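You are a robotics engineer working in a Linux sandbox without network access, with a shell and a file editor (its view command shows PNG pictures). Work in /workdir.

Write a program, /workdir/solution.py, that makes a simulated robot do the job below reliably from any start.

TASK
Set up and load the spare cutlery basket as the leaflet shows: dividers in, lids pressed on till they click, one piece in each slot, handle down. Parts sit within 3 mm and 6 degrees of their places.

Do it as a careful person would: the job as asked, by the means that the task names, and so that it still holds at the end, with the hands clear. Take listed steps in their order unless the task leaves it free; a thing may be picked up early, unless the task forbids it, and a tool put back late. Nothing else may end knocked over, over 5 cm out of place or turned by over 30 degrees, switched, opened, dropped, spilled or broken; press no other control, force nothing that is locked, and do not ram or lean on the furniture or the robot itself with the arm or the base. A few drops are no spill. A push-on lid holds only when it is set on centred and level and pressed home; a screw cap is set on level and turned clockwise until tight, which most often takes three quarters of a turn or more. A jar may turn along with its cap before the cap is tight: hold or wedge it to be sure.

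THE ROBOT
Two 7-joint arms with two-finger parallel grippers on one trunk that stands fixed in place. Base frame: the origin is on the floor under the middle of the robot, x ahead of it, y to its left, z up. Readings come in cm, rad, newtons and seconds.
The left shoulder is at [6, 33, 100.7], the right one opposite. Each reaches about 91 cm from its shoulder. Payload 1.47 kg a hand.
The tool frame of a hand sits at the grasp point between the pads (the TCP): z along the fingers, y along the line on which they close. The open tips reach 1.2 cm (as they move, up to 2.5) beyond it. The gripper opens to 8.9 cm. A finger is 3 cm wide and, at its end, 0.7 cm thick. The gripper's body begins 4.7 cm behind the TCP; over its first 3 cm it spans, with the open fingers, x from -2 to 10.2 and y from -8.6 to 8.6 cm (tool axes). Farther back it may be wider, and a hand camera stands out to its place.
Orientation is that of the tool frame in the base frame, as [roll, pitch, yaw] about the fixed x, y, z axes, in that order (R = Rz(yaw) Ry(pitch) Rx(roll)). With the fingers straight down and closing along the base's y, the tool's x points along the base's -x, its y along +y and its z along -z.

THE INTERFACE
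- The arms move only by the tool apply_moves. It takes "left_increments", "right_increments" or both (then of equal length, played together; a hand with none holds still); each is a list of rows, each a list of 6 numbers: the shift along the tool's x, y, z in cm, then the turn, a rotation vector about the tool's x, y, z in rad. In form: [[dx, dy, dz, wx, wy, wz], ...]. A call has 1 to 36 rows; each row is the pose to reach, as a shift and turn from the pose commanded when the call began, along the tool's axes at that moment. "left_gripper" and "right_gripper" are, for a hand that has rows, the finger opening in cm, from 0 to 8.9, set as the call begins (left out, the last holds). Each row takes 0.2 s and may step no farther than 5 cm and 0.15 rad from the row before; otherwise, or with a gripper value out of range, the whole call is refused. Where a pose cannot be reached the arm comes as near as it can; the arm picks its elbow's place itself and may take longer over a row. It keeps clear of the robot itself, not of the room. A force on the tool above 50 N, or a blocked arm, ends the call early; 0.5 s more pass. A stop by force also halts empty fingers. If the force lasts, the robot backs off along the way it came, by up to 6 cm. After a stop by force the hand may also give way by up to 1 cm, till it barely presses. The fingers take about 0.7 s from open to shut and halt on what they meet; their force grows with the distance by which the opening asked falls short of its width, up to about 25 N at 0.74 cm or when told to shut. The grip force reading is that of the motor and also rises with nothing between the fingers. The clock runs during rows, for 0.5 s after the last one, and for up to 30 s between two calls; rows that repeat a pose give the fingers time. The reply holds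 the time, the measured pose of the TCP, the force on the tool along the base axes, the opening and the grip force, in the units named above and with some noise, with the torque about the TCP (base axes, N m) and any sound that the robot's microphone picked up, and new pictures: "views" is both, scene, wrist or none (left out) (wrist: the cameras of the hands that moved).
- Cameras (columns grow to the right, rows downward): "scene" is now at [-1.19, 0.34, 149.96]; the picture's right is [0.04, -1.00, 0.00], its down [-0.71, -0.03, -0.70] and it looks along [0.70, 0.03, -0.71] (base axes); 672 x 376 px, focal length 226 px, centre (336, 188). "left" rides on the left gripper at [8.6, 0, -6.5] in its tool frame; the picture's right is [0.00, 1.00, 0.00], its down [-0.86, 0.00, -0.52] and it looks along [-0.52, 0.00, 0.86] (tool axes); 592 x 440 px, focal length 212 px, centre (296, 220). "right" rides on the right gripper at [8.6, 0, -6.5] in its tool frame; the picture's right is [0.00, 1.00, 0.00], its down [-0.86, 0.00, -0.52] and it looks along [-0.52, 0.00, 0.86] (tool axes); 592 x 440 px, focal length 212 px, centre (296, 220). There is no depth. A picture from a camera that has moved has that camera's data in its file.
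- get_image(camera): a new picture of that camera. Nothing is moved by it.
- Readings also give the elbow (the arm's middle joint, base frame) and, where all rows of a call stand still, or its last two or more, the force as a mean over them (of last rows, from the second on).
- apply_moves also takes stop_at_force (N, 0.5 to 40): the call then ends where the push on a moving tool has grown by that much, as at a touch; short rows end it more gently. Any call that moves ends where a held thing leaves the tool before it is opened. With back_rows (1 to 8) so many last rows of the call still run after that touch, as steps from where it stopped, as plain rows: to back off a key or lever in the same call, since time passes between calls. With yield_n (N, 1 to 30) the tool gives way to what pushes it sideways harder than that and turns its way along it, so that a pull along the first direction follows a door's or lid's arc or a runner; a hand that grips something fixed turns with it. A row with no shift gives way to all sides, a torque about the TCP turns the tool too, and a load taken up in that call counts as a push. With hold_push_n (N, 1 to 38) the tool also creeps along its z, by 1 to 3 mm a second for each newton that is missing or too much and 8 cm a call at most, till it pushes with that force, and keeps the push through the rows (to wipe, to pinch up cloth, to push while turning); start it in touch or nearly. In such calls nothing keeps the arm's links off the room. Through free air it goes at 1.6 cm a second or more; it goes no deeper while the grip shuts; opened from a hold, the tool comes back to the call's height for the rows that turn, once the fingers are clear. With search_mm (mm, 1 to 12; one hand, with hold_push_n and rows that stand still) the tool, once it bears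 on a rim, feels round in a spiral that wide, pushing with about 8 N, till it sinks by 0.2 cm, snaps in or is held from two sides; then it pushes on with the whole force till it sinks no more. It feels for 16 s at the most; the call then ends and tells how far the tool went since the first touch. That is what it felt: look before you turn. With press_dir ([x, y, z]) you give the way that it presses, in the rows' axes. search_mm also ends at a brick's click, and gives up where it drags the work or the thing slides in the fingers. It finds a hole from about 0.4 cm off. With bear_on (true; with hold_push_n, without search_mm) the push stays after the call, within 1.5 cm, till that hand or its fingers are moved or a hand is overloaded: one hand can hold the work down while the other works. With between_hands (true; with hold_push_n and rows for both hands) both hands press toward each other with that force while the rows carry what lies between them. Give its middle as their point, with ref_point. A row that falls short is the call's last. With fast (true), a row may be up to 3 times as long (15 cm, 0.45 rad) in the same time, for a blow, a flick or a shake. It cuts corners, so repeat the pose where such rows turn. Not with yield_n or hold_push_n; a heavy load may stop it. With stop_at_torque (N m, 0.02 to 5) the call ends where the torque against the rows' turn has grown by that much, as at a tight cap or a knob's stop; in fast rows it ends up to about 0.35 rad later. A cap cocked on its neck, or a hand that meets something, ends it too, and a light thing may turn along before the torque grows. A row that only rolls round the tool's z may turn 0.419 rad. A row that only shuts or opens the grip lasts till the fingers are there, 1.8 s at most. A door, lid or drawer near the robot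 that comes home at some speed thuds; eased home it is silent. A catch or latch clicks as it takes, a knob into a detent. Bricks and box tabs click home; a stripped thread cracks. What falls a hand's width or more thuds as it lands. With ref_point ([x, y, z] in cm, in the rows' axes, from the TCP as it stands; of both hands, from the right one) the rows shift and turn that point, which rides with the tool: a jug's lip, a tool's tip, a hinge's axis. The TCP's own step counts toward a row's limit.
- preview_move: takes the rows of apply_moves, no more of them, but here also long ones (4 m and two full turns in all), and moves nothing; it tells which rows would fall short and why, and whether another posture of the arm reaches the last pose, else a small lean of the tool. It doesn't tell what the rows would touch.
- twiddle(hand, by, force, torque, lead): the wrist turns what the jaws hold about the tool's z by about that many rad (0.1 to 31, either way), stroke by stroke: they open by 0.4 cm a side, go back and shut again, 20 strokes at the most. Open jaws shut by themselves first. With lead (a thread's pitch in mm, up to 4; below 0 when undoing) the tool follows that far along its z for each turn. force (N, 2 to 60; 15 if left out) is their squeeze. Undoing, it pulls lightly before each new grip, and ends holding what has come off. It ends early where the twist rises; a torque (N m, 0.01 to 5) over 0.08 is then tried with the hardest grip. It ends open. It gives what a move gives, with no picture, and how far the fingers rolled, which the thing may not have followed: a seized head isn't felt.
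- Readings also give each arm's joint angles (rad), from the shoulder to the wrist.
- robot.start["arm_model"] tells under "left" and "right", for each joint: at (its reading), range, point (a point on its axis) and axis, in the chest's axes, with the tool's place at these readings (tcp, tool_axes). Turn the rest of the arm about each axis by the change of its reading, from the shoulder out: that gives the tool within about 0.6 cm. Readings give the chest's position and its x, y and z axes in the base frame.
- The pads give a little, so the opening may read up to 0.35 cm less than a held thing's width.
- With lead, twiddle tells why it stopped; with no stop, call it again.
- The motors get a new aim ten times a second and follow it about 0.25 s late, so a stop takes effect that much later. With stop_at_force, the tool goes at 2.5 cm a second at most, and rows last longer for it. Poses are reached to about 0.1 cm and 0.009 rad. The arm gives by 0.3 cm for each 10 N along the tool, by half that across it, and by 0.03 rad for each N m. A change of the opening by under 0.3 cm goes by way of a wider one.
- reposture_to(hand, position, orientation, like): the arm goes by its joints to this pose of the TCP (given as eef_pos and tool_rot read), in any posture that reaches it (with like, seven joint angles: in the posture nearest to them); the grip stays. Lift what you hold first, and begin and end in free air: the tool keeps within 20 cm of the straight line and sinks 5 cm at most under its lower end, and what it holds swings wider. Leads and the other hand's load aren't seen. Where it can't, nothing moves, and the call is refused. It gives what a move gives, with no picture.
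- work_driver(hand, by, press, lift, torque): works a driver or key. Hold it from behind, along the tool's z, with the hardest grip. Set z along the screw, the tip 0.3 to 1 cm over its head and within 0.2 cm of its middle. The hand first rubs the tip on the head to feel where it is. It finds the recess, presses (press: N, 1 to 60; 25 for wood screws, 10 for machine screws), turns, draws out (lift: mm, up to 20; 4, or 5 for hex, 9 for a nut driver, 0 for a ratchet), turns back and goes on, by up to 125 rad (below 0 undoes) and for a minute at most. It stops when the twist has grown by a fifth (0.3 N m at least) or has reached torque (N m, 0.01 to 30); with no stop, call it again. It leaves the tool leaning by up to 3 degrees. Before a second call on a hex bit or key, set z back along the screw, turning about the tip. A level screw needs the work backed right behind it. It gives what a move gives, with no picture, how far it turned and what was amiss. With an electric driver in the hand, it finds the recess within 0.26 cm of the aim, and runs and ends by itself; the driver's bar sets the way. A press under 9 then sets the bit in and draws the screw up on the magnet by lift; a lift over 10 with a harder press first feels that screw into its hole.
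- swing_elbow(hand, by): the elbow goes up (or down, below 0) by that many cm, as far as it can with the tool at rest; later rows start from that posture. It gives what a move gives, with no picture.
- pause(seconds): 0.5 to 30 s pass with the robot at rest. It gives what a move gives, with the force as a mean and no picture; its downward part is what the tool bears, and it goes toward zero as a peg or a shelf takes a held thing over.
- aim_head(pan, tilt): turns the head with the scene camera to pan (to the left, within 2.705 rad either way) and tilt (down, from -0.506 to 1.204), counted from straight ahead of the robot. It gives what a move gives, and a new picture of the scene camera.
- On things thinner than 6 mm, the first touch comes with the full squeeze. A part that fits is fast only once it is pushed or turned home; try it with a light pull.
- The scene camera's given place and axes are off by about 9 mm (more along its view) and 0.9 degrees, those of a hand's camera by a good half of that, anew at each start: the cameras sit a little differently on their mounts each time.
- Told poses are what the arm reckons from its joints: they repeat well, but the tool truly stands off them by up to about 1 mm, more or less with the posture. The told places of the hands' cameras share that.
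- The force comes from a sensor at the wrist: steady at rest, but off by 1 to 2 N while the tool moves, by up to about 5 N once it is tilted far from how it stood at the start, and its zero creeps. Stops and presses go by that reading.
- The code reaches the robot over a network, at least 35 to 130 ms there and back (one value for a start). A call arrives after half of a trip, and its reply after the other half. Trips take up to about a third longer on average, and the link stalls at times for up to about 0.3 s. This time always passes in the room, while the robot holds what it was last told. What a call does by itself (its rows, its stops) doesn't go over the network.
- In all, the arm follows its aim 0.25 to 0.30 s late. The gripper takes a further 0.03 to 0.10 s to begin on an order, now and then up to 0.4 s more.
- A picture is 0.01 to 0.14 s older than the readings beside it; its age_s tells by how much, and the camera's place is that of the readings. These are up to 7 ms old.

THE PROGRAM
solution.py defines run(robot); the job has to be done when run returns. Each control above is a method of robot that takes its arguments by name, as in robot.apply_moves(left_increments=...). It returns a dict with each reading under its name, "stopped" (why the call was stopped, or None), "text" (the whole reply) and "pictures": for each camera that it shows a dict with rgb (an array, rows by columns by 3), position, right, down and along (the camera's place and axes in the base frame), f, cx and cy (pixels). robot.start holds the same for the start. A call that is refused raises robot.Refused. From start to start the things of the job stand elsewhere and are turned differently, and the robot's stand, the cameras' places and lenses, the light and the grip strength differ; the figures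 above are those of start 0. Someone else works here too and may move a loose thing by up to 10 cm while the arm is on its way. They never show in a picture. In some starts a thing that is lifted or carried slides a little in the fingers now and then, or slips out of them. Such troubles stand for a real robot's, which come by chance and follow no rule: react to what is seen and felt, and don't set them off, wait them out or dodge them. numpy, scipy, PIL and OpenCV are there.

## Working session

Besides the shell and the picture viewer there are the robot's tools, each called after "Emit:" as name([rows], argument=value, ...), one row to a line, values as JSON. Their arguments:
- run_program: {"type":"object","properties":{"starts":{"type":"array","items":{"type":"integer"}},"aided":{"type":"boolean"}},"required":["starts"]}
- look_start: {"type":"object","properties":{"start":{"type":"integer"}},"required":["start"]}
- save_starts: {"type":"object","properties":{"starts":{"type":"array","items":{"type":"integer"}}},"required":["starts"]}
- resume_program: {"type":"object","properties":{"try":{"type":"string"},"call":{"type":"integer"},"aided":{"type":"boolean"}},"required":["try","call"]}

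Start 0 reads:
time: 0.0
left_eef_pos: [34.49, 61.16, 106.73]
left_tool_rot: [3.142, -0.002, 3.138]
left_wrist_force: [0.0, 0.0, 0.0]
left_torque: [0.0, 0.0, 0.0]
left_gripper_width: 8.88
left_gripper_force: 0.0
left_joint angles: [-0.939, -0.269, 0.138, 2.028, 0.037, 1.381, 2.325]
left_elbow: [4.91, 30.29, 130.3]
right_eef_pos: [43.48, -15.93, 105.51]
right_tool_rot: [3.141, 0.002, -3.142]
right_wrist_force: [0.0, 0.0, 0.0]
right_torque: [0.0, 0.0, 0.0]
right_gripper_width: 8.88
right_gripper_force: 0.1
right_joint angles: [1.494, -0.403, -0.888, 2.019, -0.316, 1.393, -2.436]
right_elbow: [9.4, -41.7, 129.0]
chest position: [0.01, 0.01, 100.68]
chest axes: [[1.0, 0.0004, 0.0], [-0.0004, 1.0, 0.0], [0.0, 0.0, 1.0]]
head pan, tilt: [0.038, 0.789]
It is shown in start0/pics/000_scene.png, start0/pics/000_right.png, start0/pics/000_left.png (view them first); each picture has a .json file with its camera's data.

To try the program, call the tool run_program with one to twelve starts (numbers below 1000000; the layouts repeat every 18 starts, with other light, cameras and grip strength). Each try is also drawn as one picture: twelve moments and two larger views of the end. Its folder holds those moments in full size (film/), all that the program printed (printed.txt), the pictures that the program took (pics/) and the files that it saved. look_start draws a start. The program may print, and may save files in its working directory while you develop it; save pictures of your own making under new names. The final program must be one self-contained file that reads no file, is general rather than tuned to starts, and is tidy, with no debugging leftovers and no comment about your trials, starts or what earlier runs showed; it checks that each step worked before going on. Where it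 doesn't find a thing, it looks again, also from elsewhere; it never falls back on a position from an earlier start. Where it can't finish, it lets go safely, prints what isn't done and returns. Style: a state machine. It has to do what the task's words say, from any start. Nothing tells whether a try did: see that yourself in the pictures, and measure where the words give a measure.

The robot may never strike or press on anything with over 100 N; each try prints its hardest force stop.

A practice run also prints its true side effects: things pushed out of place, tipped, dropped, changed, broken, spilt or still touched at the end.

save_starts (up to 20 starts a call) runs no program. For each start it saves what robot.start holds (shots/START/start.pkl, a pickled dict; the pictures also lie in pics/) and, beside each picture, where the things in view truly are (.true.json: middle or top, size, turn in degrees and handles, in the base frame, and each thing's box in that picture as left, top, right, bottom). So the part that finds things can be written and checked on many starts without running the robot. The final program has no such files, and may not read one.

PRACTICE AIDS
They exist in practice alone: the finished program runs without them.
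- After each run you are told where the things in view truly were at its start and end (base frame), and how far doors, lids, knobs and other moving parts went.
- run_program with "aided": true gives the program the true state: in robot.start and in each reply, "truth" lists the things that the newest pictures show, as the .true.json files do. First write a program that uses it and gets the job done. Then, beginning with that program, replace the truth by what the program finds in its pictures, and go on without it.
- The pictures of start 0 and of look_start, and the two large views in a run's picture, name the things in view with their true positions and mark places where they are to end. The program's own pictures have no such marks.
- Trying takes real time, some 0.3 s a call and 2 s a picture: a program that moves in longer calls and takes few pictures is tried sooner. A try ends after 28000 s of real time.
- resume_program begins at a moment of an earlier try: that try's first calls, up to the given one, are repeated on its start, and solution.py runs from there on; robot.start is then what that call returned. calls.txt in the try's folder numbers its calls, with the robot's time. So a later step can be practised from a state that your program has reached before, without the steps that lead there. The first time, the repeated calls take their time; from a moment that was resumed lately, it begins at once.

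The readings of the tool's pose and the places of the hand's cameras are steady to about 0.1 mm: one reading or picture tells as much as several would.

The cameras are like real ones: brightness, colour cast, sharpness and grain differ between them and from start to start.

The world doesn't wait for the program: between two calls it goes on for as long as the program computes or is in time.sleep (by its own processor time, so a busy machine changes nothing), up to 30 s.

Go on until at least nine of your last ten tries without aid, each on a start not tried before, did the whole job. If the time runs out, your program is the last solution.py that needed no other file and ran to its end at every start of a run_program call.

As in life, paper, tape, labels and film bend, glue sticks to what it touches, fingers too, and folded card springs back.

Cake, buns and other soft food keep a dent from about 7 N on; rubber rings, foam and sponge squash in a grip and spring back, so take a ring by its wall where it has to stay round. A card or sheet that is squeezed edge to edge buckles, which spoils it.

```bash
cd /workdir; ls -laR . | head -50; cat start0/pics/*.json | head -150; nproc; free -g
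```

```text
.:
total 16
drwxr-xr-x  4 agent agent 4096 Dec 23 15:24 .
drwxr-xr-x 22 root  root  4096 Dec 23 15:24 ..
drwxr-xr-x  2 agent agent 4096 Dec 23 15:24 pics
drwxr-xr-x  3 agent agent 4096 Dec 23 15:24 start0

./pics:
total 8
drwxr-xr-x 2 agent agent 4096 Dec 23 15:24 .
drwxr-xr-x 4 agent agent 4096 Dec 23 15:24 ..

./start0:
total 12
drwxr-xr-x 3 agent agent 4096 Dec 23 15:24 .
drwxr-xr-x 4 agent agent 4096 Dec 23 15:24 ..
drwxr-xr-x 2 agent agent 4096 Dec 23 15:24 pics

./start0/pics:
total 1116
drwxr-xr-x 2 agent agent   4096 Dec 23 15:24 .
drwxr-xr-x 3 agent agent   4096 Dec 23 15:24 ..
-rw-r--r-- 1 agent agent    191 Jan  1  1970 000_left.json
-rw-r--r-- 1 agent agent 345047 Jan  1  1970 000_left.png
-rw-r--r-- 1 agent agent    191 Jan  1  1970 000_right.json
-rw-r--r-- 1 agent agent 399896 Jan  1  1970 000_right.png
-rw-r--r-- 1 agent agent    192 Jan  1  1970 000_scene.json
-rw-r--r-- 1 agent agent 369896 Jan  1  1970 000_scene.png
{"position": [25.77, 61.29, 113.19], "right": [0.0017, 1.0, 0.0], "down": [0.8563, -0.0016, 0.5166], "along": [0.5166, -0.0009, -0.8563], "f": 211.5, "cx": 296.0, "cy": 220.0, "age_s": 0.017}{"position": [34.84, -15.97, 111.98], "right": [-0.0009, 1.0, -0.0], "down": [0.8547, 0.0008, 0.5191], "along": [0.5191, 0.0005, -0.8547], "f": 211.5, "cx": 296.0, "cy": 220.0, "age_s": 0.03}{"position": [-1.19, 0.34, 149.96], "right": [0.0384, -0.9993, 0.0], "down": [-0.7095, -0.0273, -0.7042], "along": [0.7037, 0.027, -0.71], "f": 226.5, "cx": 336.0, "cy": 188.0, "age_s": 0.031}2
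               total        used        free      shared  buff/cache   available
Mem:               3           0           3           0           0           3
Swap:              0           0           0
```

View /workdir/start0/pics/000_scene.png

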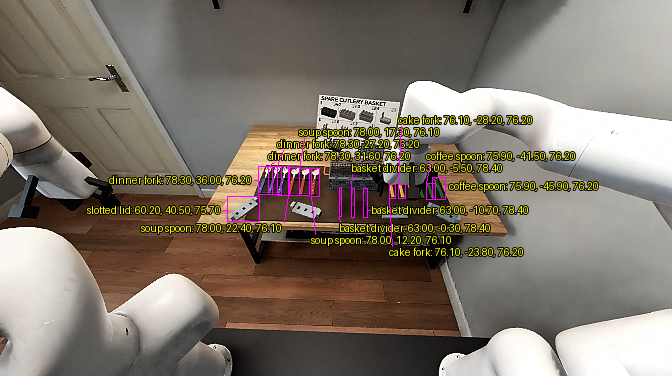

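View /workdir/start0/pics/000_right.png

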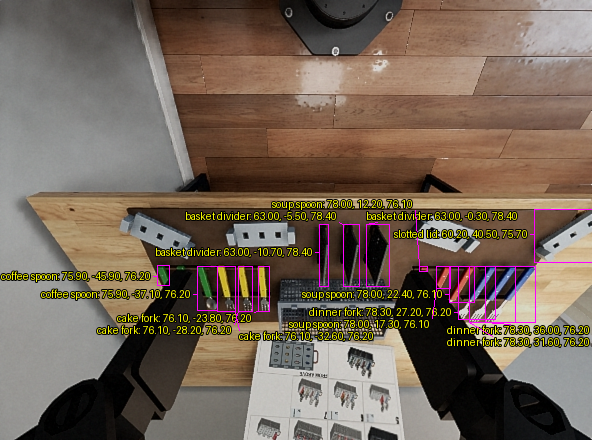

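View /workdir/start0/pics/000_left.png

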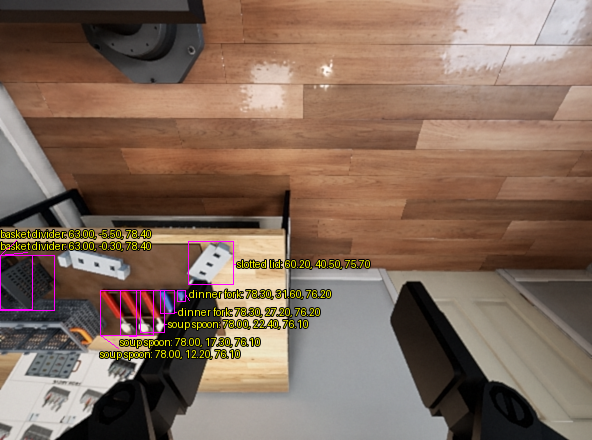

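Emit:
save_starts(starts=[0,1,2,3,4,5,6,7,8,9,10,11,12,13,14,15,16,17])

```text
shots/0: start.pkl, pics/000_scene.true.json, pics/000_right.true.json, pics/000_left.true.json
shots/1: start.pkl, pics/000_scene.true.json, pics/000_right.true.json, pics/000_left.true.json
shots/2: start.pkl, pics/000_scene.true.json, pics/000_right.true.json, pics/000_left.true.json
shots/3: start.pkl, pics/000_scene.true.json, pics/000_right.true.json, pics/000_left.true.json
shots/4: start.pkl, pics/000_scene.true.json, pics/000_right.true.json, pics/000_left.true.json
shots/5: start.pkl, pics/000_scene.true.json, pics/000_right.true.json, pics/000_left.true.json
shots/6: start.pkl, pics/000_scene.true.json, pics/000_right.true.json, pics/000_left.true.json
shots/7: start.pkl, pics/000_scene.true.json, pics/000_right.true.json, pics/000_left.true.json
shots/8: start.pkl, pics/000_scene.true.json, pics/000_right.true.json, pics/000_left.true.json
shots/9: start.pkl, pics/000_scene.true.json, pics/000_right.true.json, pics/000_left.true.json
shots/10: start.pkl, pics/000_scene.true.json, pics/000_right.true.json, pics/000_left.true.json
shots/11: start.pkl, pics/000_scene.true.json, pics/000_right.true.json, pics/000_left.true.json
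shots/12: start.pkl, pics/000_scene.true.json, pics/000_right.true.json, pics/000_left.true.json
shots/13: start.pkl, pics/000_scene.true.json, pics/000_right.true.json, pics/000_left.true.json
shots/14: start.pkl, pics/000_scene.true.json, pics/000_right.true.json, pics/000_left.true.json
shots/15: start.pkl, pics/000_scene.true.json, pics/000_right.true.json, pics/000_left.true.json
shots/16: start.pkl, pics/000_scene.true.json, pics/000_right.true.json, pics/000_left.true.json
shots/17: start.pkl, pics/000_scene.true.json, pics/000_right.true.json, pics/000_left.true.json
```

Emit:
look_start(start=1)

```text
time: 0.0
left_eef_pos: [39.84, 23.63, 104.12]
left_tool_rot: [3.142, 0.002, -3.14]
left_wrist_force: [0.0, 0.0, 0.0]
left_torque: [0.0, 0.0, 0.0]
left_gripper_width: 8.88
left_gripper_force: 0.1
left_joint angles: [1.419, -0.75, -0.829, 2.217, -0.531, 1.497, -2.353]
left_elbow: [7.19, 50.81, 124.49]
right_eef_pos: [44.4, -12.97, 103.29]
right_tool_rot: [3.142, 0.002, -3.138]
right_wrist_force: [0.0, 0.0, 0.0]
right_torque: [0.0, 0.0, 0.0]
right_gripper_width: 8.88
right_gripper_force: 0.2
right_joint angles: [0.922, -0.171, -0.407, 2.019, -0.072, 1.278, -2.604]
right_elbow: [7.51, -34.42, 130.41]
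chest position: [0.02, 0.01, 100.68]
chest axes: [[1.0, 0.0, 0.0], [0.0, 1.0, 0.0], [0.0, 0.0, 1.0]]
head pan, tilt: [-0.086, 0.885]
pictures: runs/002_start1/pics/000_scene.png, runs/002_start1/pics/000_right.png, runs/002_start1/pics/000_left.png
```

```bash
cd /workdir; ls -R shots/0 runs; for f in shots/0/pics/*true.json; do echo $f; cat $f; echo; done; python3 -c "
import pickle
d=pickle.load(open('shots/0/start.pkl','rb'))
for k,v in d.items():
    if k!='pictures': print(k,v)
"
```

```text
runs:
002_start1

runs/002_start1:
pics

runs/002_start1/pics:
000_left.json
000_left.png
000_right.json
000_right.png
000_scene.json
000_scene.png

shots/0:
pics
start.pkl

shots/0/pics:
000_left.json
000_left.png
000_left.true.json
000_right.json
000_right.png
000_right.true.json
000_scene.json
000_scene.png
000_scene.true.json
shots/0/pics/000_left.true.json
{"time_s": 0.0, "things": [{"name": "basket divider", "centre": [63.0, -0.3, 78.4], "size": [0.4, 10.2, 7.3], "yaw": -90.0, "tilt": 0, "foot_top_z": [74.8, 82.1], "box": [0, 255, 54, 310]}, {"name": "basket divider", "centre": [63.0, -5.5, 78.4], "size": [0.4, 10.2, 7.3], "yaw": -90.0, "tilt": 0, "foot_top_z": [74.8, 82.1], "box": [0, 255, 32, 309]}, {"name": "basket divider", "centre": [63.0, -10.7, 78.4], "size": [0.4, 10.2, 7.3], "yaw": -90.0, "tilt": 0, "foot_top_z": [74.8, 82.1]}, {"name": "dinner fork", "centre": [78.3, 36.0, 76.2], "size": [2.5, 0.9, 19.6], "yaw": -90.0, "tilt": 90, "foot_top_z": [75.8, 76.7]}, {"name": "dinner fork", "centre": [78.3, 31.6, 76.2], "size": [2.5, 0.9, 19.6], "yaw": -90.0, "tilt": 90, "foot_top_z": [75.8, 76.7], "box": [177, 290, 185, 301]}, {"name": "dinner fork", "centre": [78.3, 27.2, 76.2], "size": [2.5, 0.9, 19.6], "yaw": -90.0, "tilt": 90, "foot_top_z": [75.8, 76.7], "box": [160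, 290, 174, 313]}, {"name": "soup spoon", "centre": [78.0, 22.4, 76.1], "size": [3.6, 1.2, 19.0], "yaw": -90.0, "tilt": 90, "foot_top_z": [75.5, 76.7], "box": [140, 290, 164, 332]}, {"name": "soup spoon", "centre": [78.0, 17.3, 76.1], "size": [3.6, 1.2, 19.0], "yaw": -90.0, "tilt": 90, "foot_top_z": [75.5, 76.7], "box": [120, 290, 153, 335]}, {"name": "soup spoon", "centre": [78.0, 12.2, 76.1], "size": [3.6, 1.2, 19.0], "yaw": -90.0, "tilt": 90, "foot_top_z": [75.5, 76.7], "box": [100, 290, 136, 335]}, {"name": "cake fork", "centre": [76.1, -23.8, 76.2], "size": [1.9, 0.9, 15.2], "yaw": -90.0, "tilt": 90, "foot_top_z": [75.8, 76.7]}, {"name": "cake fork", "centre": [76.1, -28.2, 76.2], "size": [1.9, 0.9, 15.2], "yaw": -90.0, "tilt": 90, "foot_top_z": [75.8, 76.7]}, {"name": "cake fork", "centre": [76.1, -32.6, 76.2], "size": [1.9, 0.9, 15.2], "yaw": -90.0, "tilt": 90, "foot_top_z": [75.8, 76.7]}, {"name": "coffee spoon", "centre": [75.9, -37.1, 76.2], "size": [2.5, 1.0, 14.8], "yaw": -90.0, "tilt": 90, "foot_top_z": [75.7, 76.7]}, {"name": "coffee spoon", "centre": [75.9, -41.5, 76.2], "size": [2.5, 1.0, 14.8], "yaw": -90.0, "tilt": 90, "foot_top_z": [75.7, 76.7]}, {"name": "coffee spoon", "centre": [75.9, -45.9, 76.2], "size": [2.5, 1.0, 14.8], "yaw": -90.0, "tilt": 90, "foot_top_z": [75.7, 76.7]}, {"name": "slotted lid", "centre": [60.2, 40.5, 75.7], "size": [5.7, 13.4, 2.2], "yaw": -130.0, "tilt": 7, "foot_top_z": [73.9, 77.6], "box": [188, 241, 233, 284]}]}
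shots/0/pics/000_right.true.json
{"time_s": 0.0, "things": [{"name": "basket divider", "centre": [63.0, -0.3, 78.4], "size": [0.4, 10.2, 7.3], "yaw": -90.0, "tilt": 0, "foot_top_z": [74.8, 82.1], "box": [366, 224, 389, 286]}, {"name": "basket divider", "centre": [63.0, -5.5, 78.4], "size": [0.4, 10.2, 7.3], "yaw": -90.0, "tilt": 0, "foot_top_z": [74.8, 82.1], "box": [343, 224, 359, 286]}, {"name": "basket divider", "centre": [63.0, -10.7, 78.4], "size": [0.4, 10.2, 7.3], "yaw": -90.0, "tilt": 0, "foot_top_z": [74.8, 82.1], "box": [319, 224, 328, 286]}, {"name": "dinner fork", "centre": [78.3, 36.0, 76.2], "size": [2.5, 0.9, 19.6], "yaw": -90.0, "tilt": 90, "foot_top_z": [75.8, 76.7], "box": [485, 266, 535, 322]}, {"name": "dinner fork", "centre": [78.3, 31.6, 76.2], "size": [2.5, 0.9, 19.6], "yaw": -90.0, "tilt": 90, "foot_top_z": [75.8, 76.7], "box": [469, 266, 515, 322]}, {"name": "dinner fork", "centre": [78.3, 27.2, 76.2], "size": [2.5, 0.9, 19.6], "yaw": -90.0, "tilt": 90, "foot_top_z": [75.8, 76.7], "box": [458, 266, 495, 319]}, {"name": "soup spoon", "centre": [78.0, 22.4, 76.1], "size": [3.6, 1.2, 19.0], "yaw": -90.0, "tilt": 90, "foot_top_z": [75.5, 76.7], "box": [449, 266, 474, 302]}, {"name": "soup spoon", "centre": [78.0, 17.3, 76.1], "size": [3.6, 1.2, 19.0], "yaw": -90.0, "tilt": 90, "foot_top_z": [75.5, 76.7], "box": [436, 266, 450, 288]}, {"name": "soup spoon", "centre": [78.0, 12.2, 76.1], "size": [3.6, 1.2, 19.0], "yaw": -90.0, "tilt": 90, "foot_top_z": [75.5, 76.7], "box": [419, 266, 427, 271]}, {"name": "cake fork", "centre": [76.1, -23.8, 76.2], "size": [1.9, 0.9, 15.2], "yaw": -90.0, "tilt": 90, "foot_top_z": [75.8, 76.7], "box": [258, 266, 269, 311]}, {"name": "cake fork", "centre": [76.1, -28.2, 76.2], "size": [1.9, 0.9, 15.2], "yaw": -90.0, "tilt":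 90, "foot_top_z": [75.8, 76.7], "box": [238, 266, 252, 311]}, {"name": "cake fork", "centre": [76.1, -32.6, 76.2], "size": [1.9, 0.9, 15.2], "yaw": -90.0, "tilt": 90, "foot_top_z": [75.8, 76.7], "box": [217, 266, 235, 311]}, {"name": "coffee spoon", "centre": [75.9, -37.1, 76.2], "size": [2.5, 1.0, 14.8], "yaw": -90.0, "tilt": 90, "foot_top_z": [75.7, 76.7], "box": [197, 266, 217, 310]}, {"name": "coffee spoon", "centre": [75.9, -41.5, 76.2], "size": [2.5, 1.0, 14.8], "yaw": -90.0, "tilt": 90, "foot_top_z": [75.7, 76.7]}, {"name": "coffee spoon", "centre": [75.9, -45.9, 76.2], "size": [2.5, 1.0, 14.8], "yaw": -90.0, "tilt": 90, "foot_top_z": [75.7, 76.7], "box": [157, 265, 169, 285]}, {"name": "slotted lid", "centre": [60.2, 40.5, 75.7], "size": [5.7, 13.4, 2.2], "yaw": -130.0, "tilt": 7, "foot_top_z": [73.9, 77.6], "box": [534, 209, 592, 262]}]}
shots/0/pics/000_scene.true.json
{"time_s": 0.0, "things": [{"name": "basket divider", "centre": [63.0, -0.3, 78.4], "size": [0.4, 10.2, 7.3], "yaw": -90.0, "tilt": 0, "foot_top_z": [74.8, 82.1], "box": [339, 187, 341, 216]}, {"name": "basket divider", "centre": [63.0, -5.5, 78.4], "size": [0.4, 10.2, 7.3], "yaw": -90.0, "tilt": 0, "foot_top_z": [74.8, 82.1], "box": [351, 188, 354, 217]}, {"name": "basket divider", "centre": [63.0, -10.7, 78.4], "size": [0.4, 10.2, 7.3], "yaw": -90.0, "tilt": 0, "foot_top_z": [74.8, 82.1], "box": [363, 188, 367, 217]}, {"name": "dinner fork", "centre": [78.3, 36.0, 76.2], "size": [2.5, 0.9, 19.6], "yaw": -90.0, "tilt": 90, "foot_top_z": [75.8, 76.7], "box": [258, 166, 272, 194]}, {"name": "dinner fork", "centre": [78.3, 31.6, 76.2], "size": [2.5, 0.9, 19.6], "yaw": -90.0, "tilt": 90, "foot_top_z": [75.8, 76.7], "box": [268, 166, 281, 194]}, {"name": "dinner fork", "centre": [78.3, 27.2, 76.2],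 "size": [2.5, 0.9, 19.6], "yaw": -90.0, "tilt": 90, "foot_top_z": [75.8, 76.7], "box": [277, 166, 289, 195]}, {"name": "soup spoon", "centre": [78.0, 22.4, 76.1], "size": [3.6, 1.2, 19.0], "yaw": -90.0, "tilt": 90, "foot_top_z": [75.5, 76.7], "box": [288, 167, 299, 195]}, {"name": "soup spoon", "centre": [78.0, 17.3, 76.1], "size": [3.6, 1.2, 19.0], "yaw": -90.0, "tilt": 90, "foot_top_z": [75.5, 76.7], "box": [299, 168, 309, 195]}, {"name": "soup spoon", "centre": [78.0, 12.2, 76.1], "size": [3.6, 1.2, 19.0], "yaw": -90.0, "tilt": 90, "foot_top_z": [75.5, 76.7], "box": [311, 168, 319, 196]}, {"name": "cake fork", "centre": [76.1, -23.8, 76.2], "size": [1.9, 0.9, 15.2], "yaw": -90.0, "tilt": 90, "foot_top_z": [75.8, 76.7], "box": [389, 184, 395, 198]}, {"name": "cake fork", "centre": [76.1, -28.2, 76.2], "size": [1.9, 0.9, 15.2], "yaw": -90.0, "tilt": 90, "foot_top_z": [75.8, 76.7], "box": [398, 184, 405, 198]}, {"name": "cake fork", "centre": [76.1, -32.6, 76.2], "size": [1.9, 0.9, 15.2], "yaw": -90.0, "tilt": 90, "foot_top_z": [75.8, 76.7]}, {"name": "coffee spoon", "centre": [75.9, -37.1, 76.2], "size": [2.5, 1.0, 14.8], "yaw": -90.0, "tilt": 90, "foot_top_z": [75.7, 76.7]}, {"name": "coffee spoon", "centre": [75.9, -41.5, 76.2], "size": [2.5, 1.0, 14.8], "yaw": -90.0, "tilt": 90, "foot_top_z": [75.7, 76.7], "box": [426, 183, 435, 199]}, {"name": "coffee spoon", "centre": [75.9, -45.9, 76.2], "size": [2.5, 1.0, 14.8], "yaw": -90.0, "tilt": 90, "foot_top_z": [75.7, 76.7], "box": [432, 177, 445, 199]}, {"name": "slotted lid", "centre": [60.2, 40.5, 75.7], "size": [5.7, 13.4, 2.2], "yaw": -130.0, "tilt": 7, "foot_top_z": [73.9, 77.6], "box": [227, 196, 259, 221]}]}
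stopped None
text time: 0.0
left_eef_pos: [34.49, 61.16, 106.73]
left_tool_rot: [3.142, -0.002, 3.138]
left_wrist_force: [0.0, 0.0, 0.0]
left_torque: [0.0, 0.0, 0.0]
left_gripper_width: 8.88
left_gripper_force: 0.0
left_joint angles: [-0.939, -0.269, 0.138, 2.028, 0.037, 1.381, 2.325]
left_elbow: [4.91, 30.29, 130.3]
right_eef_pos: [43.48, -15.93, 105.51]
right_tool_rot: [3.141, 0.002, -3.142]
right_wrist_force: [0.0, 0.0, 0.0]
right_torque: [0.0, 0.0, 0.0]
right_gripper_width: 8.88
right_gripper_force: 0.1
right_joint angles: [1.494, -0.403, -0.888, 2.019, -0.316, 1.393, -2.436]
right_elbow: [9.4, -41.7, 129.0]
chest position: [0.01, 0.01, 100.68]
chest axes: [[1.0, 0.0004, 0.0], [-0.0004, 1.0, 0.0], [0.0, 0.0, 1.0]]
head pan, tilt: [0.038, 0.789]
time 0.0
left_eef_pos [34.49, 61.16, 106.73]
left_tool_rot [3.142, -0.002, 3.138]
left_wrist_force [0.0, 0.0, 0.0]
left_torque [0.0, 0.0, 0.0]
left_gripper_width 8.88
left_gripper_force 0.0
left_joint angles [-0.939, -0.269, 0.138, 2.028, 0.037, 1.381, 2.325]
left_elbow [4.91, 30.29, 130.3]
right_eef_pos [43.48, -15.93, 105.51]
right_tool_rot [3.141, 0.002, -3.142]
right_wrist_force [0.0, 0.0, 0.0]
right_torque [0.0, 0.0, 0.0]
right_gripper_width 8.88
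right_gripper_force 0.1
right_joint angles [1.494, -0.403, -0.888, 2.019, -0.316, 1.393, -2.436]
right_elbow [9.4, -41.7, 129.0]
chest position [0.01, 0.01, 100.68]
chest axes [[1.0, 0.0004, 0.0], [-0.0004, 1.0, 0.0], [0.0, 0.0, 1.0]]
head pan, tilt [0.038, 0.789]
arm_model {'left': {'at': [-0.93951, -0.26878, 0.13858, 2.02877, 0.03683, 1.38021, 2.32565], 'range': [[-3.05433, 3.05433], [-2.02458, 2.05949], [-3.05433, 3.05433], [-0.05236, 3.15905], [-3.05433, 3.05433], [-1.65806, 3.10669], [-3.05433, 3.05433]], 'point': [[6.0, 33.0, 0.0], [6.0, 33.0, 0.0], [1.41, 26.72, 28.25], [4.95, 30.34, 29.63], [29.29, 55.63, 30.71], [29.29, 55.63, 30.71], [34.5, 61.15, 21.01]], 'axis': [[0.0, 0.0, -1.0], [-0.8073, 0.5902, 0.0], [0.1568, 0.2144, -0.9641], [-0.7209, 0.692, 0.0367], [-0.6748, -0.713, 0.1903], [-0.7262, 0.6874, 0.0006], [0.0011, 0.0003, 1.0]], 'slides': [False, False, False, False, False, False, False], 'tcp': [34.48, 61.14, 6.03], 'tool_axes': [[-1.0, 0.0032, 0.0011], [0.0032, 1.0, -0.0003], [-0.0011, -0.0003, -1.0]]}, 'right': {'at': [1.494, -0.40282, -0.88785, 2.01935, -0.31538, 1.3926, -2.43631], 'range': [[-3.05433, 3.05433], [-2.02458, 2.05949], [-3.05433, 3.05433], [-0.05236, 3.15905], [-3.05433, 3.05433], [-1.65806, 3.10669], [-3.05433, 3.05433]], 'point': [[6.0, -33.0, 0.0], [6.0, -33.0, 0.0], [5.12, -44.45, 26.95], [9.41, -41.73, 28.25], [37.64, -20.87, 29.48], [37.64, -20.87, 29.48], [43.45, -15.95, 19.79]], 'axis': [[0.0, 0.0, 1.0], [-0.9971, 0.0767, 0.0], [-0.0301, -0.3909, 0.92], [-0.5746, 0.7599, 0.3041], [0.75, 0.6375, -0.176], [-0.6478, 0.7618, -0.0013], [0.0018, -0.0002, -1.0]], 'slides': [False, False, False, False, False, False, False], 'tcp': [43.48, -15.95, 4.81], 'tool_axes': [[-1.0, 0.0005, -0.0018], [0.0005, 1.0, -0.0002], [0.0018, -0.0002, -1.0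]]}}
```

View /workdir/runs/002_start1/pics/000_scene.png

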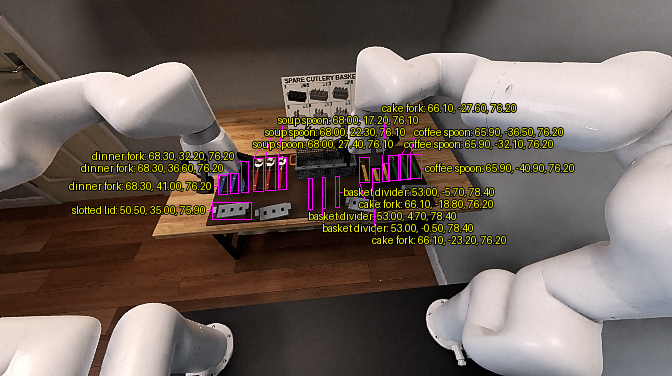

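```bash
cd /workdir; python3 -c "
import json,pickle
for s in range(18):
    th={}
    for c in ['scene','left','right']:
        for t in json.load(open(f'shots/{s}/pics/000_{c}.true.json'))['things']:
            th[(t['name'],tuple(t['centre']))]=t
    d=pickle.load(open(f'shots/{s}/start.pkl','rb'))
    print(s,d['left_eef_pos'],d['right_eef_pos'],d['head pan, tilt'], d['pictures']['left']['f'], d['pictures']['right']['f'],d['pictures']['scene']['f'])
    print('   ',' '.join(f\"{k[0].split()[0][:3]}{k[0].split()[1][:2]}({k[1][0]},{k[1][1]},{k[1][2]},{t['yaw']:.0f})\" for k,t in th.items()))
"
mkdir -p tmp; python3 -c "
from PIL import Image
ims=[]
W=Image.new('RGB',(6*330,3*220))
for s in range(18):
    im=Image.open(f'shots/{s}/pics/000_scene.png').crop((170,40,500,260))
    W.paste(im,((s%6)*330,(s//6)*220))
W.save('tmp/all.png')
Image.open('shots/0/pics/000_right.png').crop((100,180,592,440)).resize((1476,780),Image.LANCZOS).save('tmp/a.png')
"
```

```text
0 [34.49, 61.16, 106.73] [43.48, -15.93, 105.51] [0.038, 0.789] 211.5 211.5 226.5
    basdi(63.0,-0.3,78.4,-90) basdi(63.0,-5.5,78.4,-90) basdi(63.0,-10.7,78.4,-90) dinfo(78.3,36.0,76.2,-90) dinfo(78.3,31.6,76.2,-90) dinfo(78.3,27.2,76.2,-90) sousp(78.0,22.4,76.1,-90) sousp(78.0,17.3,76.1,-90) sousp(78.0,12.2,76.1,-90) cakfo(76.1,-23.8,76.2,-90) cakfo(76.1,-28.2,76.2,-90) cakfo(76.1,-32.6,76.2,-90) cofsp(75.9,-37.1,76.2,-90) cofsp(75.9,-41.5,76.2,-90) cofsp(75.9,-45.9,76.2,-90) sloli(60.2,40.5,75.7,-130)
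1 [39.84, 23.63, 104.12] [44.4, -12.97, 103.29] [-0.086, 0.885] 211.5 211.5 229.4
    basdi(53.0,4.7,78.4,-90) basdi(53.0,-0.5,78.4,-90) basdi(53.0,-5.7,78.4,-90) dinfo(68.3,41.0,76.2,-90) dinfo(68.3,36.6,76.2,-90) dinfo(68.3,32.2,76.2,-90) sousp(68.0,27.4,76.1,-90) sousp(68.0,22.3,76.1,-90) sousp(68.0,17.2,76.1,-90) cakfo(66.1,-18.8,76.2,-90) cakfo(66.1,-23.2,76.2,-90) cakfo(66.1,-27.6,76.2,-90) cofsp(65.9,-32.1,76.2,-90) cofsp(65.9,-36.5,76.2,-90) cofsp(65.9,-40.9,76.2,-90) sloli(50.5,35.0,75.9,3)
2 [42.05, 32.94, 102.1] [38.92, -4.4, 108.28] [0.03, 0.916] 211.5 211.5 277.8
    basdi(48.0,9.7,78.4,-90) basdi(48.0,4.5,78.4,-90) basdi(48.0,-0.7,78.4,-90) dinfo(63.3,46.0,76.2,-90) dinfo(63.3,41.6,76.2,-90) dinfo(63.3,37.2,76.2,-90) sousp(63.0,32.4,76.1,-90) sousp(63.0,27.3,76.1,-90) sousp(63.0,22.2,76.1,-90) cakfo(61.1,-13.8,76.2,-90) cakfo(61.1,-18.2,76.2,-90) cakfo(61.1,-22.6,76.2,-90) cofsp(60.9,-27.1,76.2,-90) cofsp(60.9,-31.5,76.2,-90) cofsp(60.9,-35.9,76.2,-90) sloli(45.1,49.3,75.9,159)
3 [37.36, 11.76, 111.95] [36.43, -14.28, 108.99] [-0.215, 0.934] 211.5 211.5 265.9
    basdi(48.0,-5.3,78.4,-90) basdi(48.0,-10.5,78.4,-90) basdi(48.0,-15.7,78.4,-90) dinfo(63.3,31.0,76.2,-90) dinfo(63.3,26.6,76.2,-90) dinfo(63.3,22.2,76.2,-90) sousp(63.0,17.4,76.1,-90) sousp(63.0,12.3,76.1,-90) sousp(63.0,7.2,76.1,-90) cakfo(61.1,-28.8,76.2,-90) cakfo(61.1,-33.2,76.2,-90) cakfo(61.1,-37.6,76.2,-90) cofsp(60.9,-42.1,76.2,-90) cofsp(60.9,-46.5,76.2,-90) cofsp(60.9,-50.9,76.2,-90) sloli(45.5,25.0,75.9,3)
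4 [34.65, 60.97, 106.67] [35.93, -59.63, 101.33] [-0.051, 0.808] 211.5 211.5 293.6
    basdi(63.0,-0.3,78.4,-90) basdi(63.0,-5.5,78.4,-90) basdi(63.0,-10.7,78.4,-90) dinfo(78.3,36.0,76.2,-90) dinfo(78.3,31.6,76.2,-90) dinfo(78.3,27.2,76.2,-90) sousp(78.0,22.4,76.1,-90) sousp(78.0,17.3,76.1,-90) sousp(78.0,12.2,76.1,-90) cakfo(76.1,-23.8,76.2,-90) cakfo(76.1,-28.2,76.2,-90) cakfo(76.1,-32.6,76.2,-90) cofsp(75.9,-37.1,76.2,-90) cofsp(75.9,-41.5,76.2,-90) cofsp(75.9,-45.9,76.2,-90) sloli(61.9,37.8,75.9,161)
5 [39.4, 30.66, 105.4] [37.75, -10.35, 108.93] [0.002, 0.895] 211.5 211.5 308.3
    basdi(48.0,9.7,78.4,-90) basdi(48.0,4.5,78.4,-90) basdi(48.0,-0.7,78.4,-90) dinfo(63.3,46.0,76.2,-90) dinfo(63.3,41.6,76.2,-90) dinfo(63.3,37.2,76.2,-90) sousp(63.0,32.4,76.1,-90) sousp(63.0,27.3,76.1,-90) sousp(63.0,22.2,76.1,-90) cakfo(61.1,-13.8,76.2,-90) cakfo(61.1,-18.2,76.2,-90) cakfo(61.1,-22.6,76.2,-90) cofsp(60.9,-27.1,76.2,-90) cofsp(60.9,-31.5,76.2,-90) cofsp(60.9,-35.9,76.2,-90) sloli(43.2,48.1,75.9,-180)
6 [41.65, 20.14, 107.86] [43.01, -16.86, 101.99] [-0.138, 0.942] 211.5 211.5 262.1
    basdi(43.0,-0.3,78.4,-90) basdi(43.0,-5.5,78.4,-90) basdi(43.0,-10.7,78.4,-90) dinfo(58.3,36.0,76.2,-90) dinfo(58.3,31.6,76.2,-90) dinfo(58.3,27.2,76.2,-90) sousp(58.0,22.4,76.1,-90) sousp(58.0,17.3,76.1,-90) sousp(58.0,12.2,76.1,-90) cakfo(56.1,-23.8,76.2,-90) cakfo(56.1,-28.2,76.2,-90) cakfo(56.1,-32.6,76.2,-90) cofsp(55.9,-37.1,76.2,-90) cofsp(55.9,-41.5,76.2,-90) cofsp(55.9,-45.9,76.2,-90) sloli(42.8,36.3,75.9,12)
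7 [42.03, 19.38, 103.86] [37.21, -12.36, 111.17] [-0.021, 0.869] 211.5 211.5 248.9
    basdi(53.0,-0.3,78.4,-90) basdi(53.0,-5.5,78.4,-90) basdi(53.0,-10.7,78.4,-90) dinfo(68.3,36.0,76.2,-90) dinfo(68.3,31.6,76.2,-90) dinfo(68.3,27.2,76.2,-90) sousp(68.0,22.4,76.1,-90) sousp(68.0,17.3,76.1,-90) sousp(68.0,12.2,76.1,-90) cakfo(66.1,-23.8,76.2,-90) cakfo(66.1,-28.2,76.2,-90) cakfo(66.1,-32.6,76.2,-90) cofsp(65.9,-37.1,76.2,-90) cofsp(65.9,-41.5,76.2,-90) cofsp(65.9,-45.9,76.2,-90) sloli(62.9,48.4,75.1,-127)
8 [38.15, 8.73, 109.45] [39.56, -24.0, 108.76] [-0.099, 0.899] 211.5 211.5 275.8
    basdi(48.0,-10.3,78.4,-90) basdi(48.0,-15.5,78.4,-90) basdi(48.0,-20.7,78.4,-90) dinfo(63.3,26.0,76.2,-90) dinfo(63.3,21.6,76.2,-90) dinfo(63.3,17.2,76.2,-90) sousp(63.0,12.4,76.1,-90) sousp(63.0,7.3,76.1,-90) sousp(63.0,2.2,76.1,-90) cakfo(61.1,-33.8,76.2,-90) cakfo(61.1,-38.2,76.2,-90) cakfo(61.1,-42.6,76.2,-90) cofsp(60.9,-47.1,76.2,-90) cofsp(60.9,-51.5,76.2,-90) cofsp(60.9,-55.9,76.2,-90) sloli(48.3,28.3,75.9,174)
9 [39.67, 23.75, 105.84] [43.53, -15.89, 105.15] [0.106, 0.869] 211.5 211.5 288.6
    basdi(58.0,4.7,78.4,-90) basdi(58.0,-0.5,78.4,-90) basdi(58.0,-5.7,78.4,-90) dinfo(73.3,41.0,76.2,-90) dinfo(73.3,36.6,76.2,-90) dinfo(73.3,32.2,76.2,-90) sousp(73.0,27.4,76.1,-90) sousp(73.0,22.3,76.1,-90) sousp(73.0,17.2,76.1,-90) cakfo(71.1,-18.8,76.2,-90) cakfo(71.1,-23.2,76.2,-90) cakfo(71.1,-27.6,76.2,-90) cofsp(70.9,-32.1,76.2,-90) cofsp(70.9,-36.5,76.2,-90) cofsp(70.9,-40.9,76.2,-90) sloli(54.6,43.3,75.9,130)
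10 [37.32, 11.93, 112.07] [43.38, -26.26, 107.01] [-0.002, 0.941] 211.5 211.5 225.4
    basdi(48.0,-5.3,78.4,-90) basdi(48.0,-10.5,78.4,-90) basdi(48.0,-15.7,78.4,-90) dinfo(63.3,31.0,76.2,-90) dinfo(63.3,26.6,76.2,-90) dinfo(63.3,22.2,76.2,-90) sousp(63.0,17.4,76.1,-90) sousp(63.0,12.3,76.1,-90) sousp(63.0,7.2,76.1,-90) cakfo(61.1,-28.8,76.2,-90) cakfo(61.1,-33.2,76.2,-90) cakfo(61.1,-37.6,76.2,-90) cofsp(60.9,-42.1,76.2,-90) cofsp(60.9,-46.5,76.2,-90) cofsp(60.9,-50.9,76.2,-90) sloli(45.5,25.0,75.9,3)
11 [36.01, 15.32, 108.47] [40.71, -22.08, 104.44] [-0.016, 0.92] 211.5 211.5 238.4
    basdi(48.0,-5.3,78.4,-90) basdi(48.0,-10.5,78.4,-90) basdi(48.0,-15.7,78.4,-90) dinfo(63.3,31.0,76.2,-90) dinfo(63.3,26.6,76.2,-90) dinfo(63.3,22.2,76.2,-90) sousp(63.0,17.4,76.1,-90) sousp(63.0,12.3,76.1,-90) sousp(63.0,7.2,76.1,-90) cakfo(61.1,-28.8,76.2,-90) cakfo(61.1,-33.2,76.2,-90) cakfo(61.1,-37.6,76.2,-90) cofsp(60.9,-42.1,76.2,-90) cofsp(60.9,-46.5,76.2,-90) cofsp(60.9,-50.9,76.2,-90) sloli(44.2,27.2,75.9,47)
12 [41.46, 20.55, 103.74] [44.53, -12.58, 101.78] [-0.007, 0.929] 211.5 211.5 259.1
    basdi(48.0,4.7,78.4,-90) basdi(48.0,-0.5,78.4,-90) basdi(48.0,-5.7,78.4,-90) dinfo(63.3,41.0,76.2,-90) dinfo(63.3,36.6,76.2,-90) dinfo(63.3,32.2,76.2,-90) sousp(63.0,27.4,76.1,-90) sousp(63.0,22.3,76.1,-90) sousp(63.0,17.2,76.1,-90) cakfo(61.1,-18.8,76.2,-90) cakfo(61.1,-23.2,76.2,-90) cakfo(61.1,-27.6,76.2,-90) cofsp(60.9,-32.1,76.2,-90) cofsp(60.9,-36.5,76.2,-90) cofsp(60.9,-40.9,76.2,-90) sloli(44.0,44.8,75.8,46)
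13 [39.47, 24.14, 108.33] [37.86, -10.13, 109.19] [-0.073, 0.967] 211.5 211.5 251.7
    basdi(43.0,4.7,78.4,-90) basdi(43.0,-0.5,78.4,-90) basdi(43.0,-5.7,78.4,-90) dinfo(58.3,41.0,76.2,-90) dinfo(58.3,36.6,76.2,-90) dinfo(58.3,32.2,76.2,-90) sousp(58.0,27.4,76.1,-90) sousp(58.0,22.3,76.1,-90) sousp(58.0,17.2,76.1,-90) cakfo(56.1,-18.8,76.2,-90) cakfo(56.1,-23.2,76.2,-90) cakfo(56.1,-27.6,76.2,-90) cofsp(55.9,-32.1,76.2,-90) cofsp(55.9,-36.5,76.2,-90) cofsp(55.9,-40.9,76.2,-90) sloli(40.5,35.0,75.9,3)
14 [37.83, 26.67, 110.15] [38.59, -6.7, 111.7] [0.021, 0.915] 211.5 211.5 228.7
    basdi(48.0,9.7,78.4,-90) basdi(48.0,4.5,78.4,-90) basdi(48.0,-0.7,78.4,-90) dinfo(63.3,46.0,76.2,-90) dinfo(63.3,41.6,76.2,-90) dinfo(63.3,37.2,76.2,-90) sousp(63.0,32.4,76.1,-90) sousp(63.0,27.3,76.1,-90) sousp(63.0,22.2,76.1,-90) cakfo(61.1,-13.8,76.2,-90) cakfo(61.1,-18.2,76.2,-90) cakfo(61.1,-22.6,76.2,-90) cofsp(60.9,-27.1,76.2,-90) cofsp(60.9,-31.5,76.2,-90) cofsp(60.9,-35.9,76.2,-90) sloli(43.0,43.2,75.9,157)
15 [40.97, 21.6, 104.46] [35.7, -59.88, 108.25] [-0.134, 0.634] 211.5 211.5 275.8
    basdi(63.0,-0.3,78.4,-90) basdi(63.0,-5.5,78.4,-90) basdi(63.0,-10.7,78.4,-90) dinfo(78.3,36.0,76.2,-90) dinfo(78.3,31.6,76.2,-90) dinfo(78.3,27.2,76.2,-90) sousp(78.0,22.4,76.1,-90) sousp(78.0,17.3,76.1,-90) sousp(78.0,12.2,76.1,-90) cakfo(76.1,-23.8,76.2,-90) cakfo(76.1,-28.2,76.2,-90) cakfo(76.1,-32.6,76.2,-90) cofsp(75.9,-37.1,76.2,-90) cofsp(75.9,-41.5,76.2,-90) cofsp(75.9,-45.9,76.2,-90) sloli(56.4,31.9,75.9,176)
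16 [40.48, 22.41, 103.93] [37.32, -11.87, 111.58] [-0.054, 0.915] 211.5 211.5 266.0
    basdi(48.0,-0.3,78.4,-90) basdi(48.0,-5.5,78.4,-90) basdi(48.0,-10.7,78.4,-90) dinfo(63.3,36.0,76.2,-90) dinfo(63.3,31.6,76.2,-90) dinfo(63.3,27.2,76.2,-90) sousp(63.0,22.4,76.1,-90) sousp(63.0,17.3,76.1,-90) sousp(63.0,12.2,76.1,-90) cakfo(61.1,-23.8,76.2,-90) cakfo(61.1,-28.2,76.2,-90) cakfo(61.1,-32.6,76.2,-90) cofsp(60.9,-37.1,76.2,-90) cofsp(60.9,-41.5,76.2,-90) cofsp(60.9,-45.9,76.2,-90) sloli(46.0,33.1,75.9,0)
17 [39.52, 24.06, 110.45] [44.0, -14.25, 106.1] [0.126, 0.836] 211.5 211.5 245.9
    basdi(63.0,9.7,78.4,-90) basdi(63.0,4.5,78.4,-90) basdi(63.0,-0.7,78.4,-90) dinfo(78.3,46.0,76.2,-90) dinfo(78.3,41.6,76.2,-90) dinfo(78.3,37.2,76.2,-90) sousp(78.0,32.4,76.1,-90) sousp(78.0,27.3,76.1,-90) sousp(78.0,22.2,76.1,-90) cakfo(76.1,-13.8,76.2,-90) cakfo(76.1,-18.2,76.2,-90) cakfo(76.1,-22.6,76.2,-90) cofsp(75.9,-27.1,76.2,-90) cofsp(75.9,-31.5,76.2,-90) cofsp(75.9,-35.9,76.2,-90) sloli(59.2,41.7,75.9,-48)
```

View /workdir/tmp/all.png

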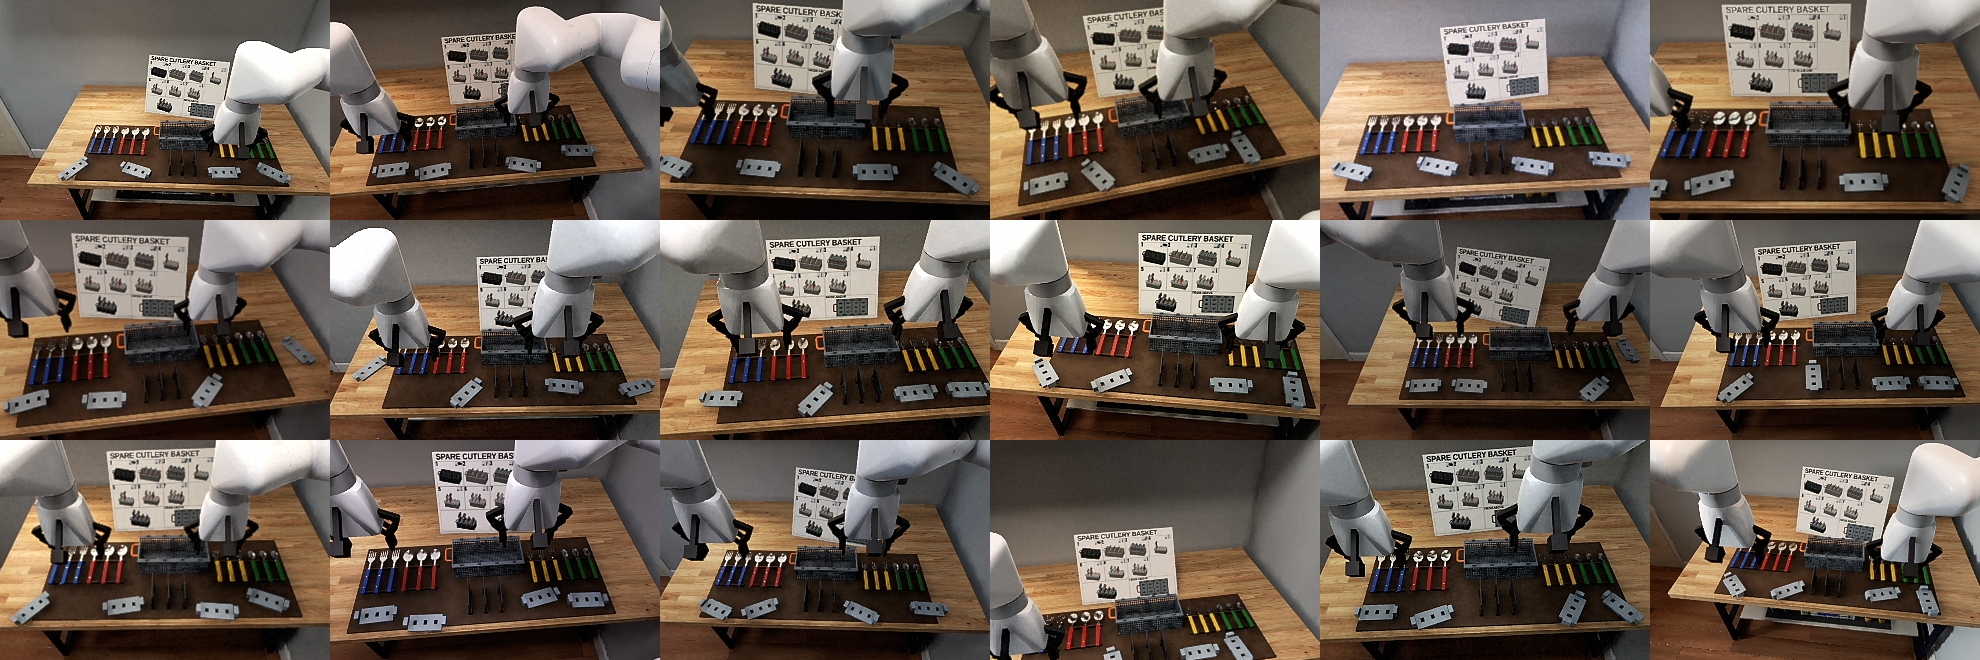

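View /workdir/tmp/a.png

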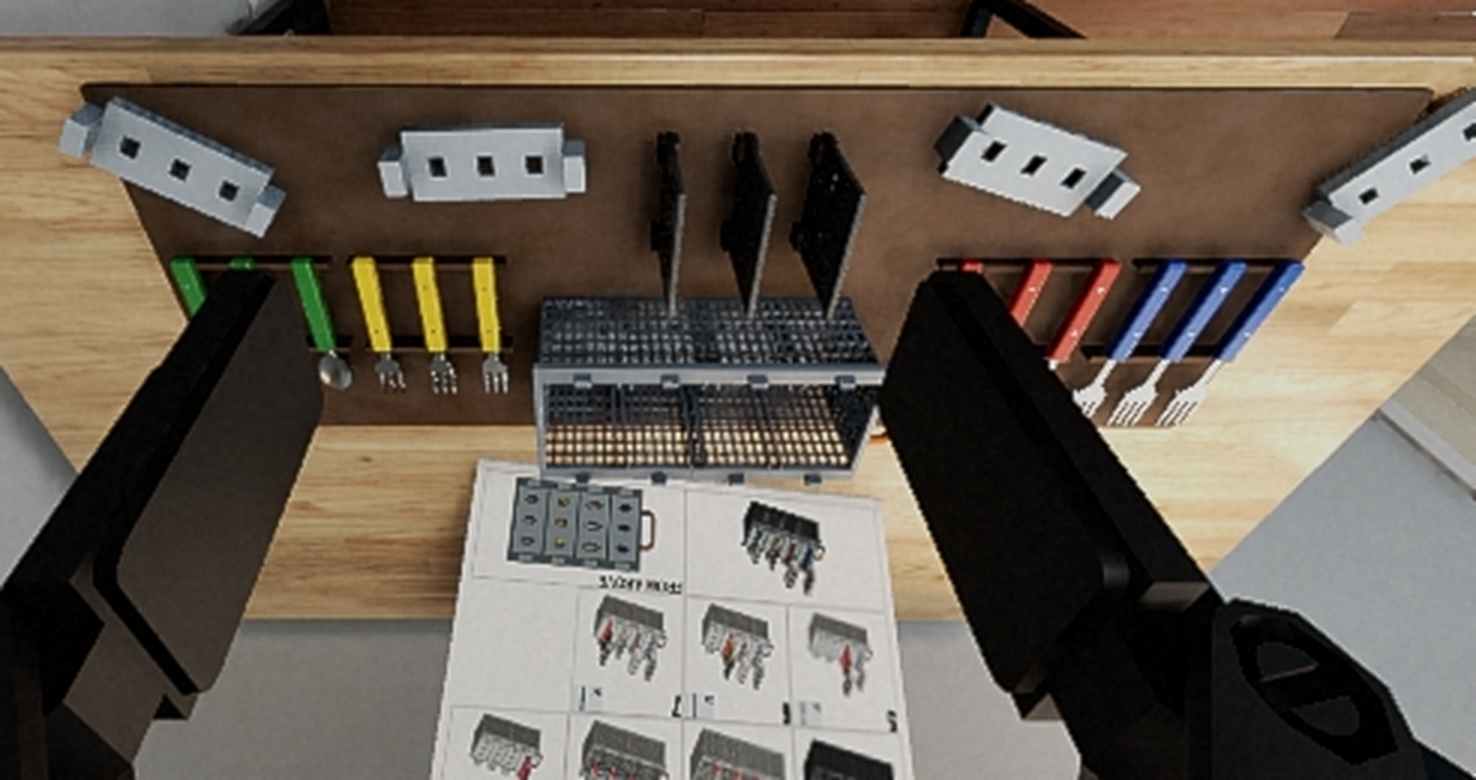

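```bash
cd /workdir; mkdir -p dev; cat > dev/base0.py <<'EOF'
import numpy as np, time, pickle
from scipy.spatial.transform import Rotation as Rot
from PIL import Image

DOWN = np.array([[-1.,0,0],[0,1,0],[0,0,-1]])
def rx(a): return Rot.from_euler('x',a,degrees=True).as_matrix()
def ry(a): return Rot.from_euler('y',a,degrees=True).as_matrix()
def rz(a): return Rot.from_euler('z',a,degrees=True).as_matrix()

class Rig:
    def __init__(s, robot):
        s.r=robot; s.last=robot.start
        s.cmd={h:s.pose(h) for h in ('left','right')}
    def pose(s,h):
        return np.array(s.last[h+'_eef_pos'],float), Rot.from_euler('xyz',s.last[h+'_tool_rot']).as_matrix()
    def rows(s,h,p,R,step=3.0,turn=0.12,n=None):
        p0,R0=s.cmd[h]
        d=R0.T@(np.array(p,float)-p0); w=Rot.from_matrix(R0.T@R).as_rotvec()
        if n is None: n=max(1,int(np.ceil(max(np.linalg.norm(d)/step,np.linalg.norm(w)/turn))))
        return [list(d*k/n)+list(w*k/n) for k in range(1,n+1)]
    def go(s,h,p,R=None,grip=None,step=3.0,turn=0.12,hold=0,views=None,**kw):
        if R is None: R=s.cmd[h][1]
        p=np.array(p,float)
        rows=s.rows(h,p,R,step,turn)
        while len(rows)+hold>36:
            k=min(30,len(rows)-1)
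            p0,R0=s.cmd[h]; r=np.array(rows[k-1])
            s.go(h,p0+R0@r[:3],R0@Rot.from_rotvec(r[3:]).as_matrix(),grip,step*1.001,turn*1.001,**kw)
            if s.last['stopped']: return s.last
            rows=s.rows(h,p,R,step,turn)
        rows+= [rows[-1]]*hold
        a={h+'_increments':rows}
        if grip is not None: a[h+'_gripper']=grip
        if views: a['views']=views
        s.last=s.r.apply_moves(**a,**kw)
        if s.last['stopped']:
            print('STOP',s.last['stopped']); s.cmd[h]=s.pose(h)
        else: s.cmd[h]=(p,R)
        pp,RR=s.pose(h)
        print(h,'->',np.round(p,2),'err',np.round(pp-p,2),np.round(np.degrees(Rot.from_matrix(RR@R.T).as_rotvec()),2),'F',s.last[h+'_wrist_force'],'w',s.last[h+'_gripper_width'],'t',s.last['time'])
        return s.last
    def cam_at(s,h,c,R,**kw):
        return s.go(h,np.array(c)-R@np.array([8.6,0,-6.5]),R,**kw)
    def pic(s,cam):
        r=s.r.get_image(camera=cam)
        return r['pictures'][cam]
EOF
cat dev/base0.py > solution.py; cat >> solution.py <<'EOF'
def run(robot):
    g=Rig(robot)
    tr=robot.start['truth']
    print(tr if len(str(tr))<500 else str(tr)[:500])
    X,Y=48.0,4.5
    g.go('left',[35,50,110],DOWN)
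    r=robot.aim_head(pan=0.05,tilt=0.75)
    print(r['text'])
    h='right'
    R=ry(-50)@DOWN
    g.go(h,[50,Y,112],R,views='both')
    print(g.last['text'])
    g.go(h,[66,Y,112],R,views='wrist')
    g.go(h,[70,Y+8,112],R,views='wrist')
    g.go(h,[70,Y-8,112],R,views='wrist')
    g.go(h,[70,Y-8,102],R,views='wrist')
    g.go(h,[70,Y+8,102],R,views='wrist')
    g.go(h,[60,Y,105],DOWN,views='wrist')
    R=ry(20)@DOWN
    g.go(h,[66,Y,98],R,views='wrist')
    g.go(h,[66,Y,92],R,views='wrist')
    g.go(h,[58,Y,92],DOWN,views='wrist')
    g.go(h,[46,Y,88],DOWN,views='wrist')
    g.go(h,[46,Y-22,90],DOWN,views='wrist')
    g.go(h,[46,Y-22,82],DOWN,views='wrist')
    g.go(h,[58,Y-27,84],DOWN,views='wrist')
    g.go(h,[40,Y-27,104],DOWN,views='both')
EOF
```

```text
(no output)
```

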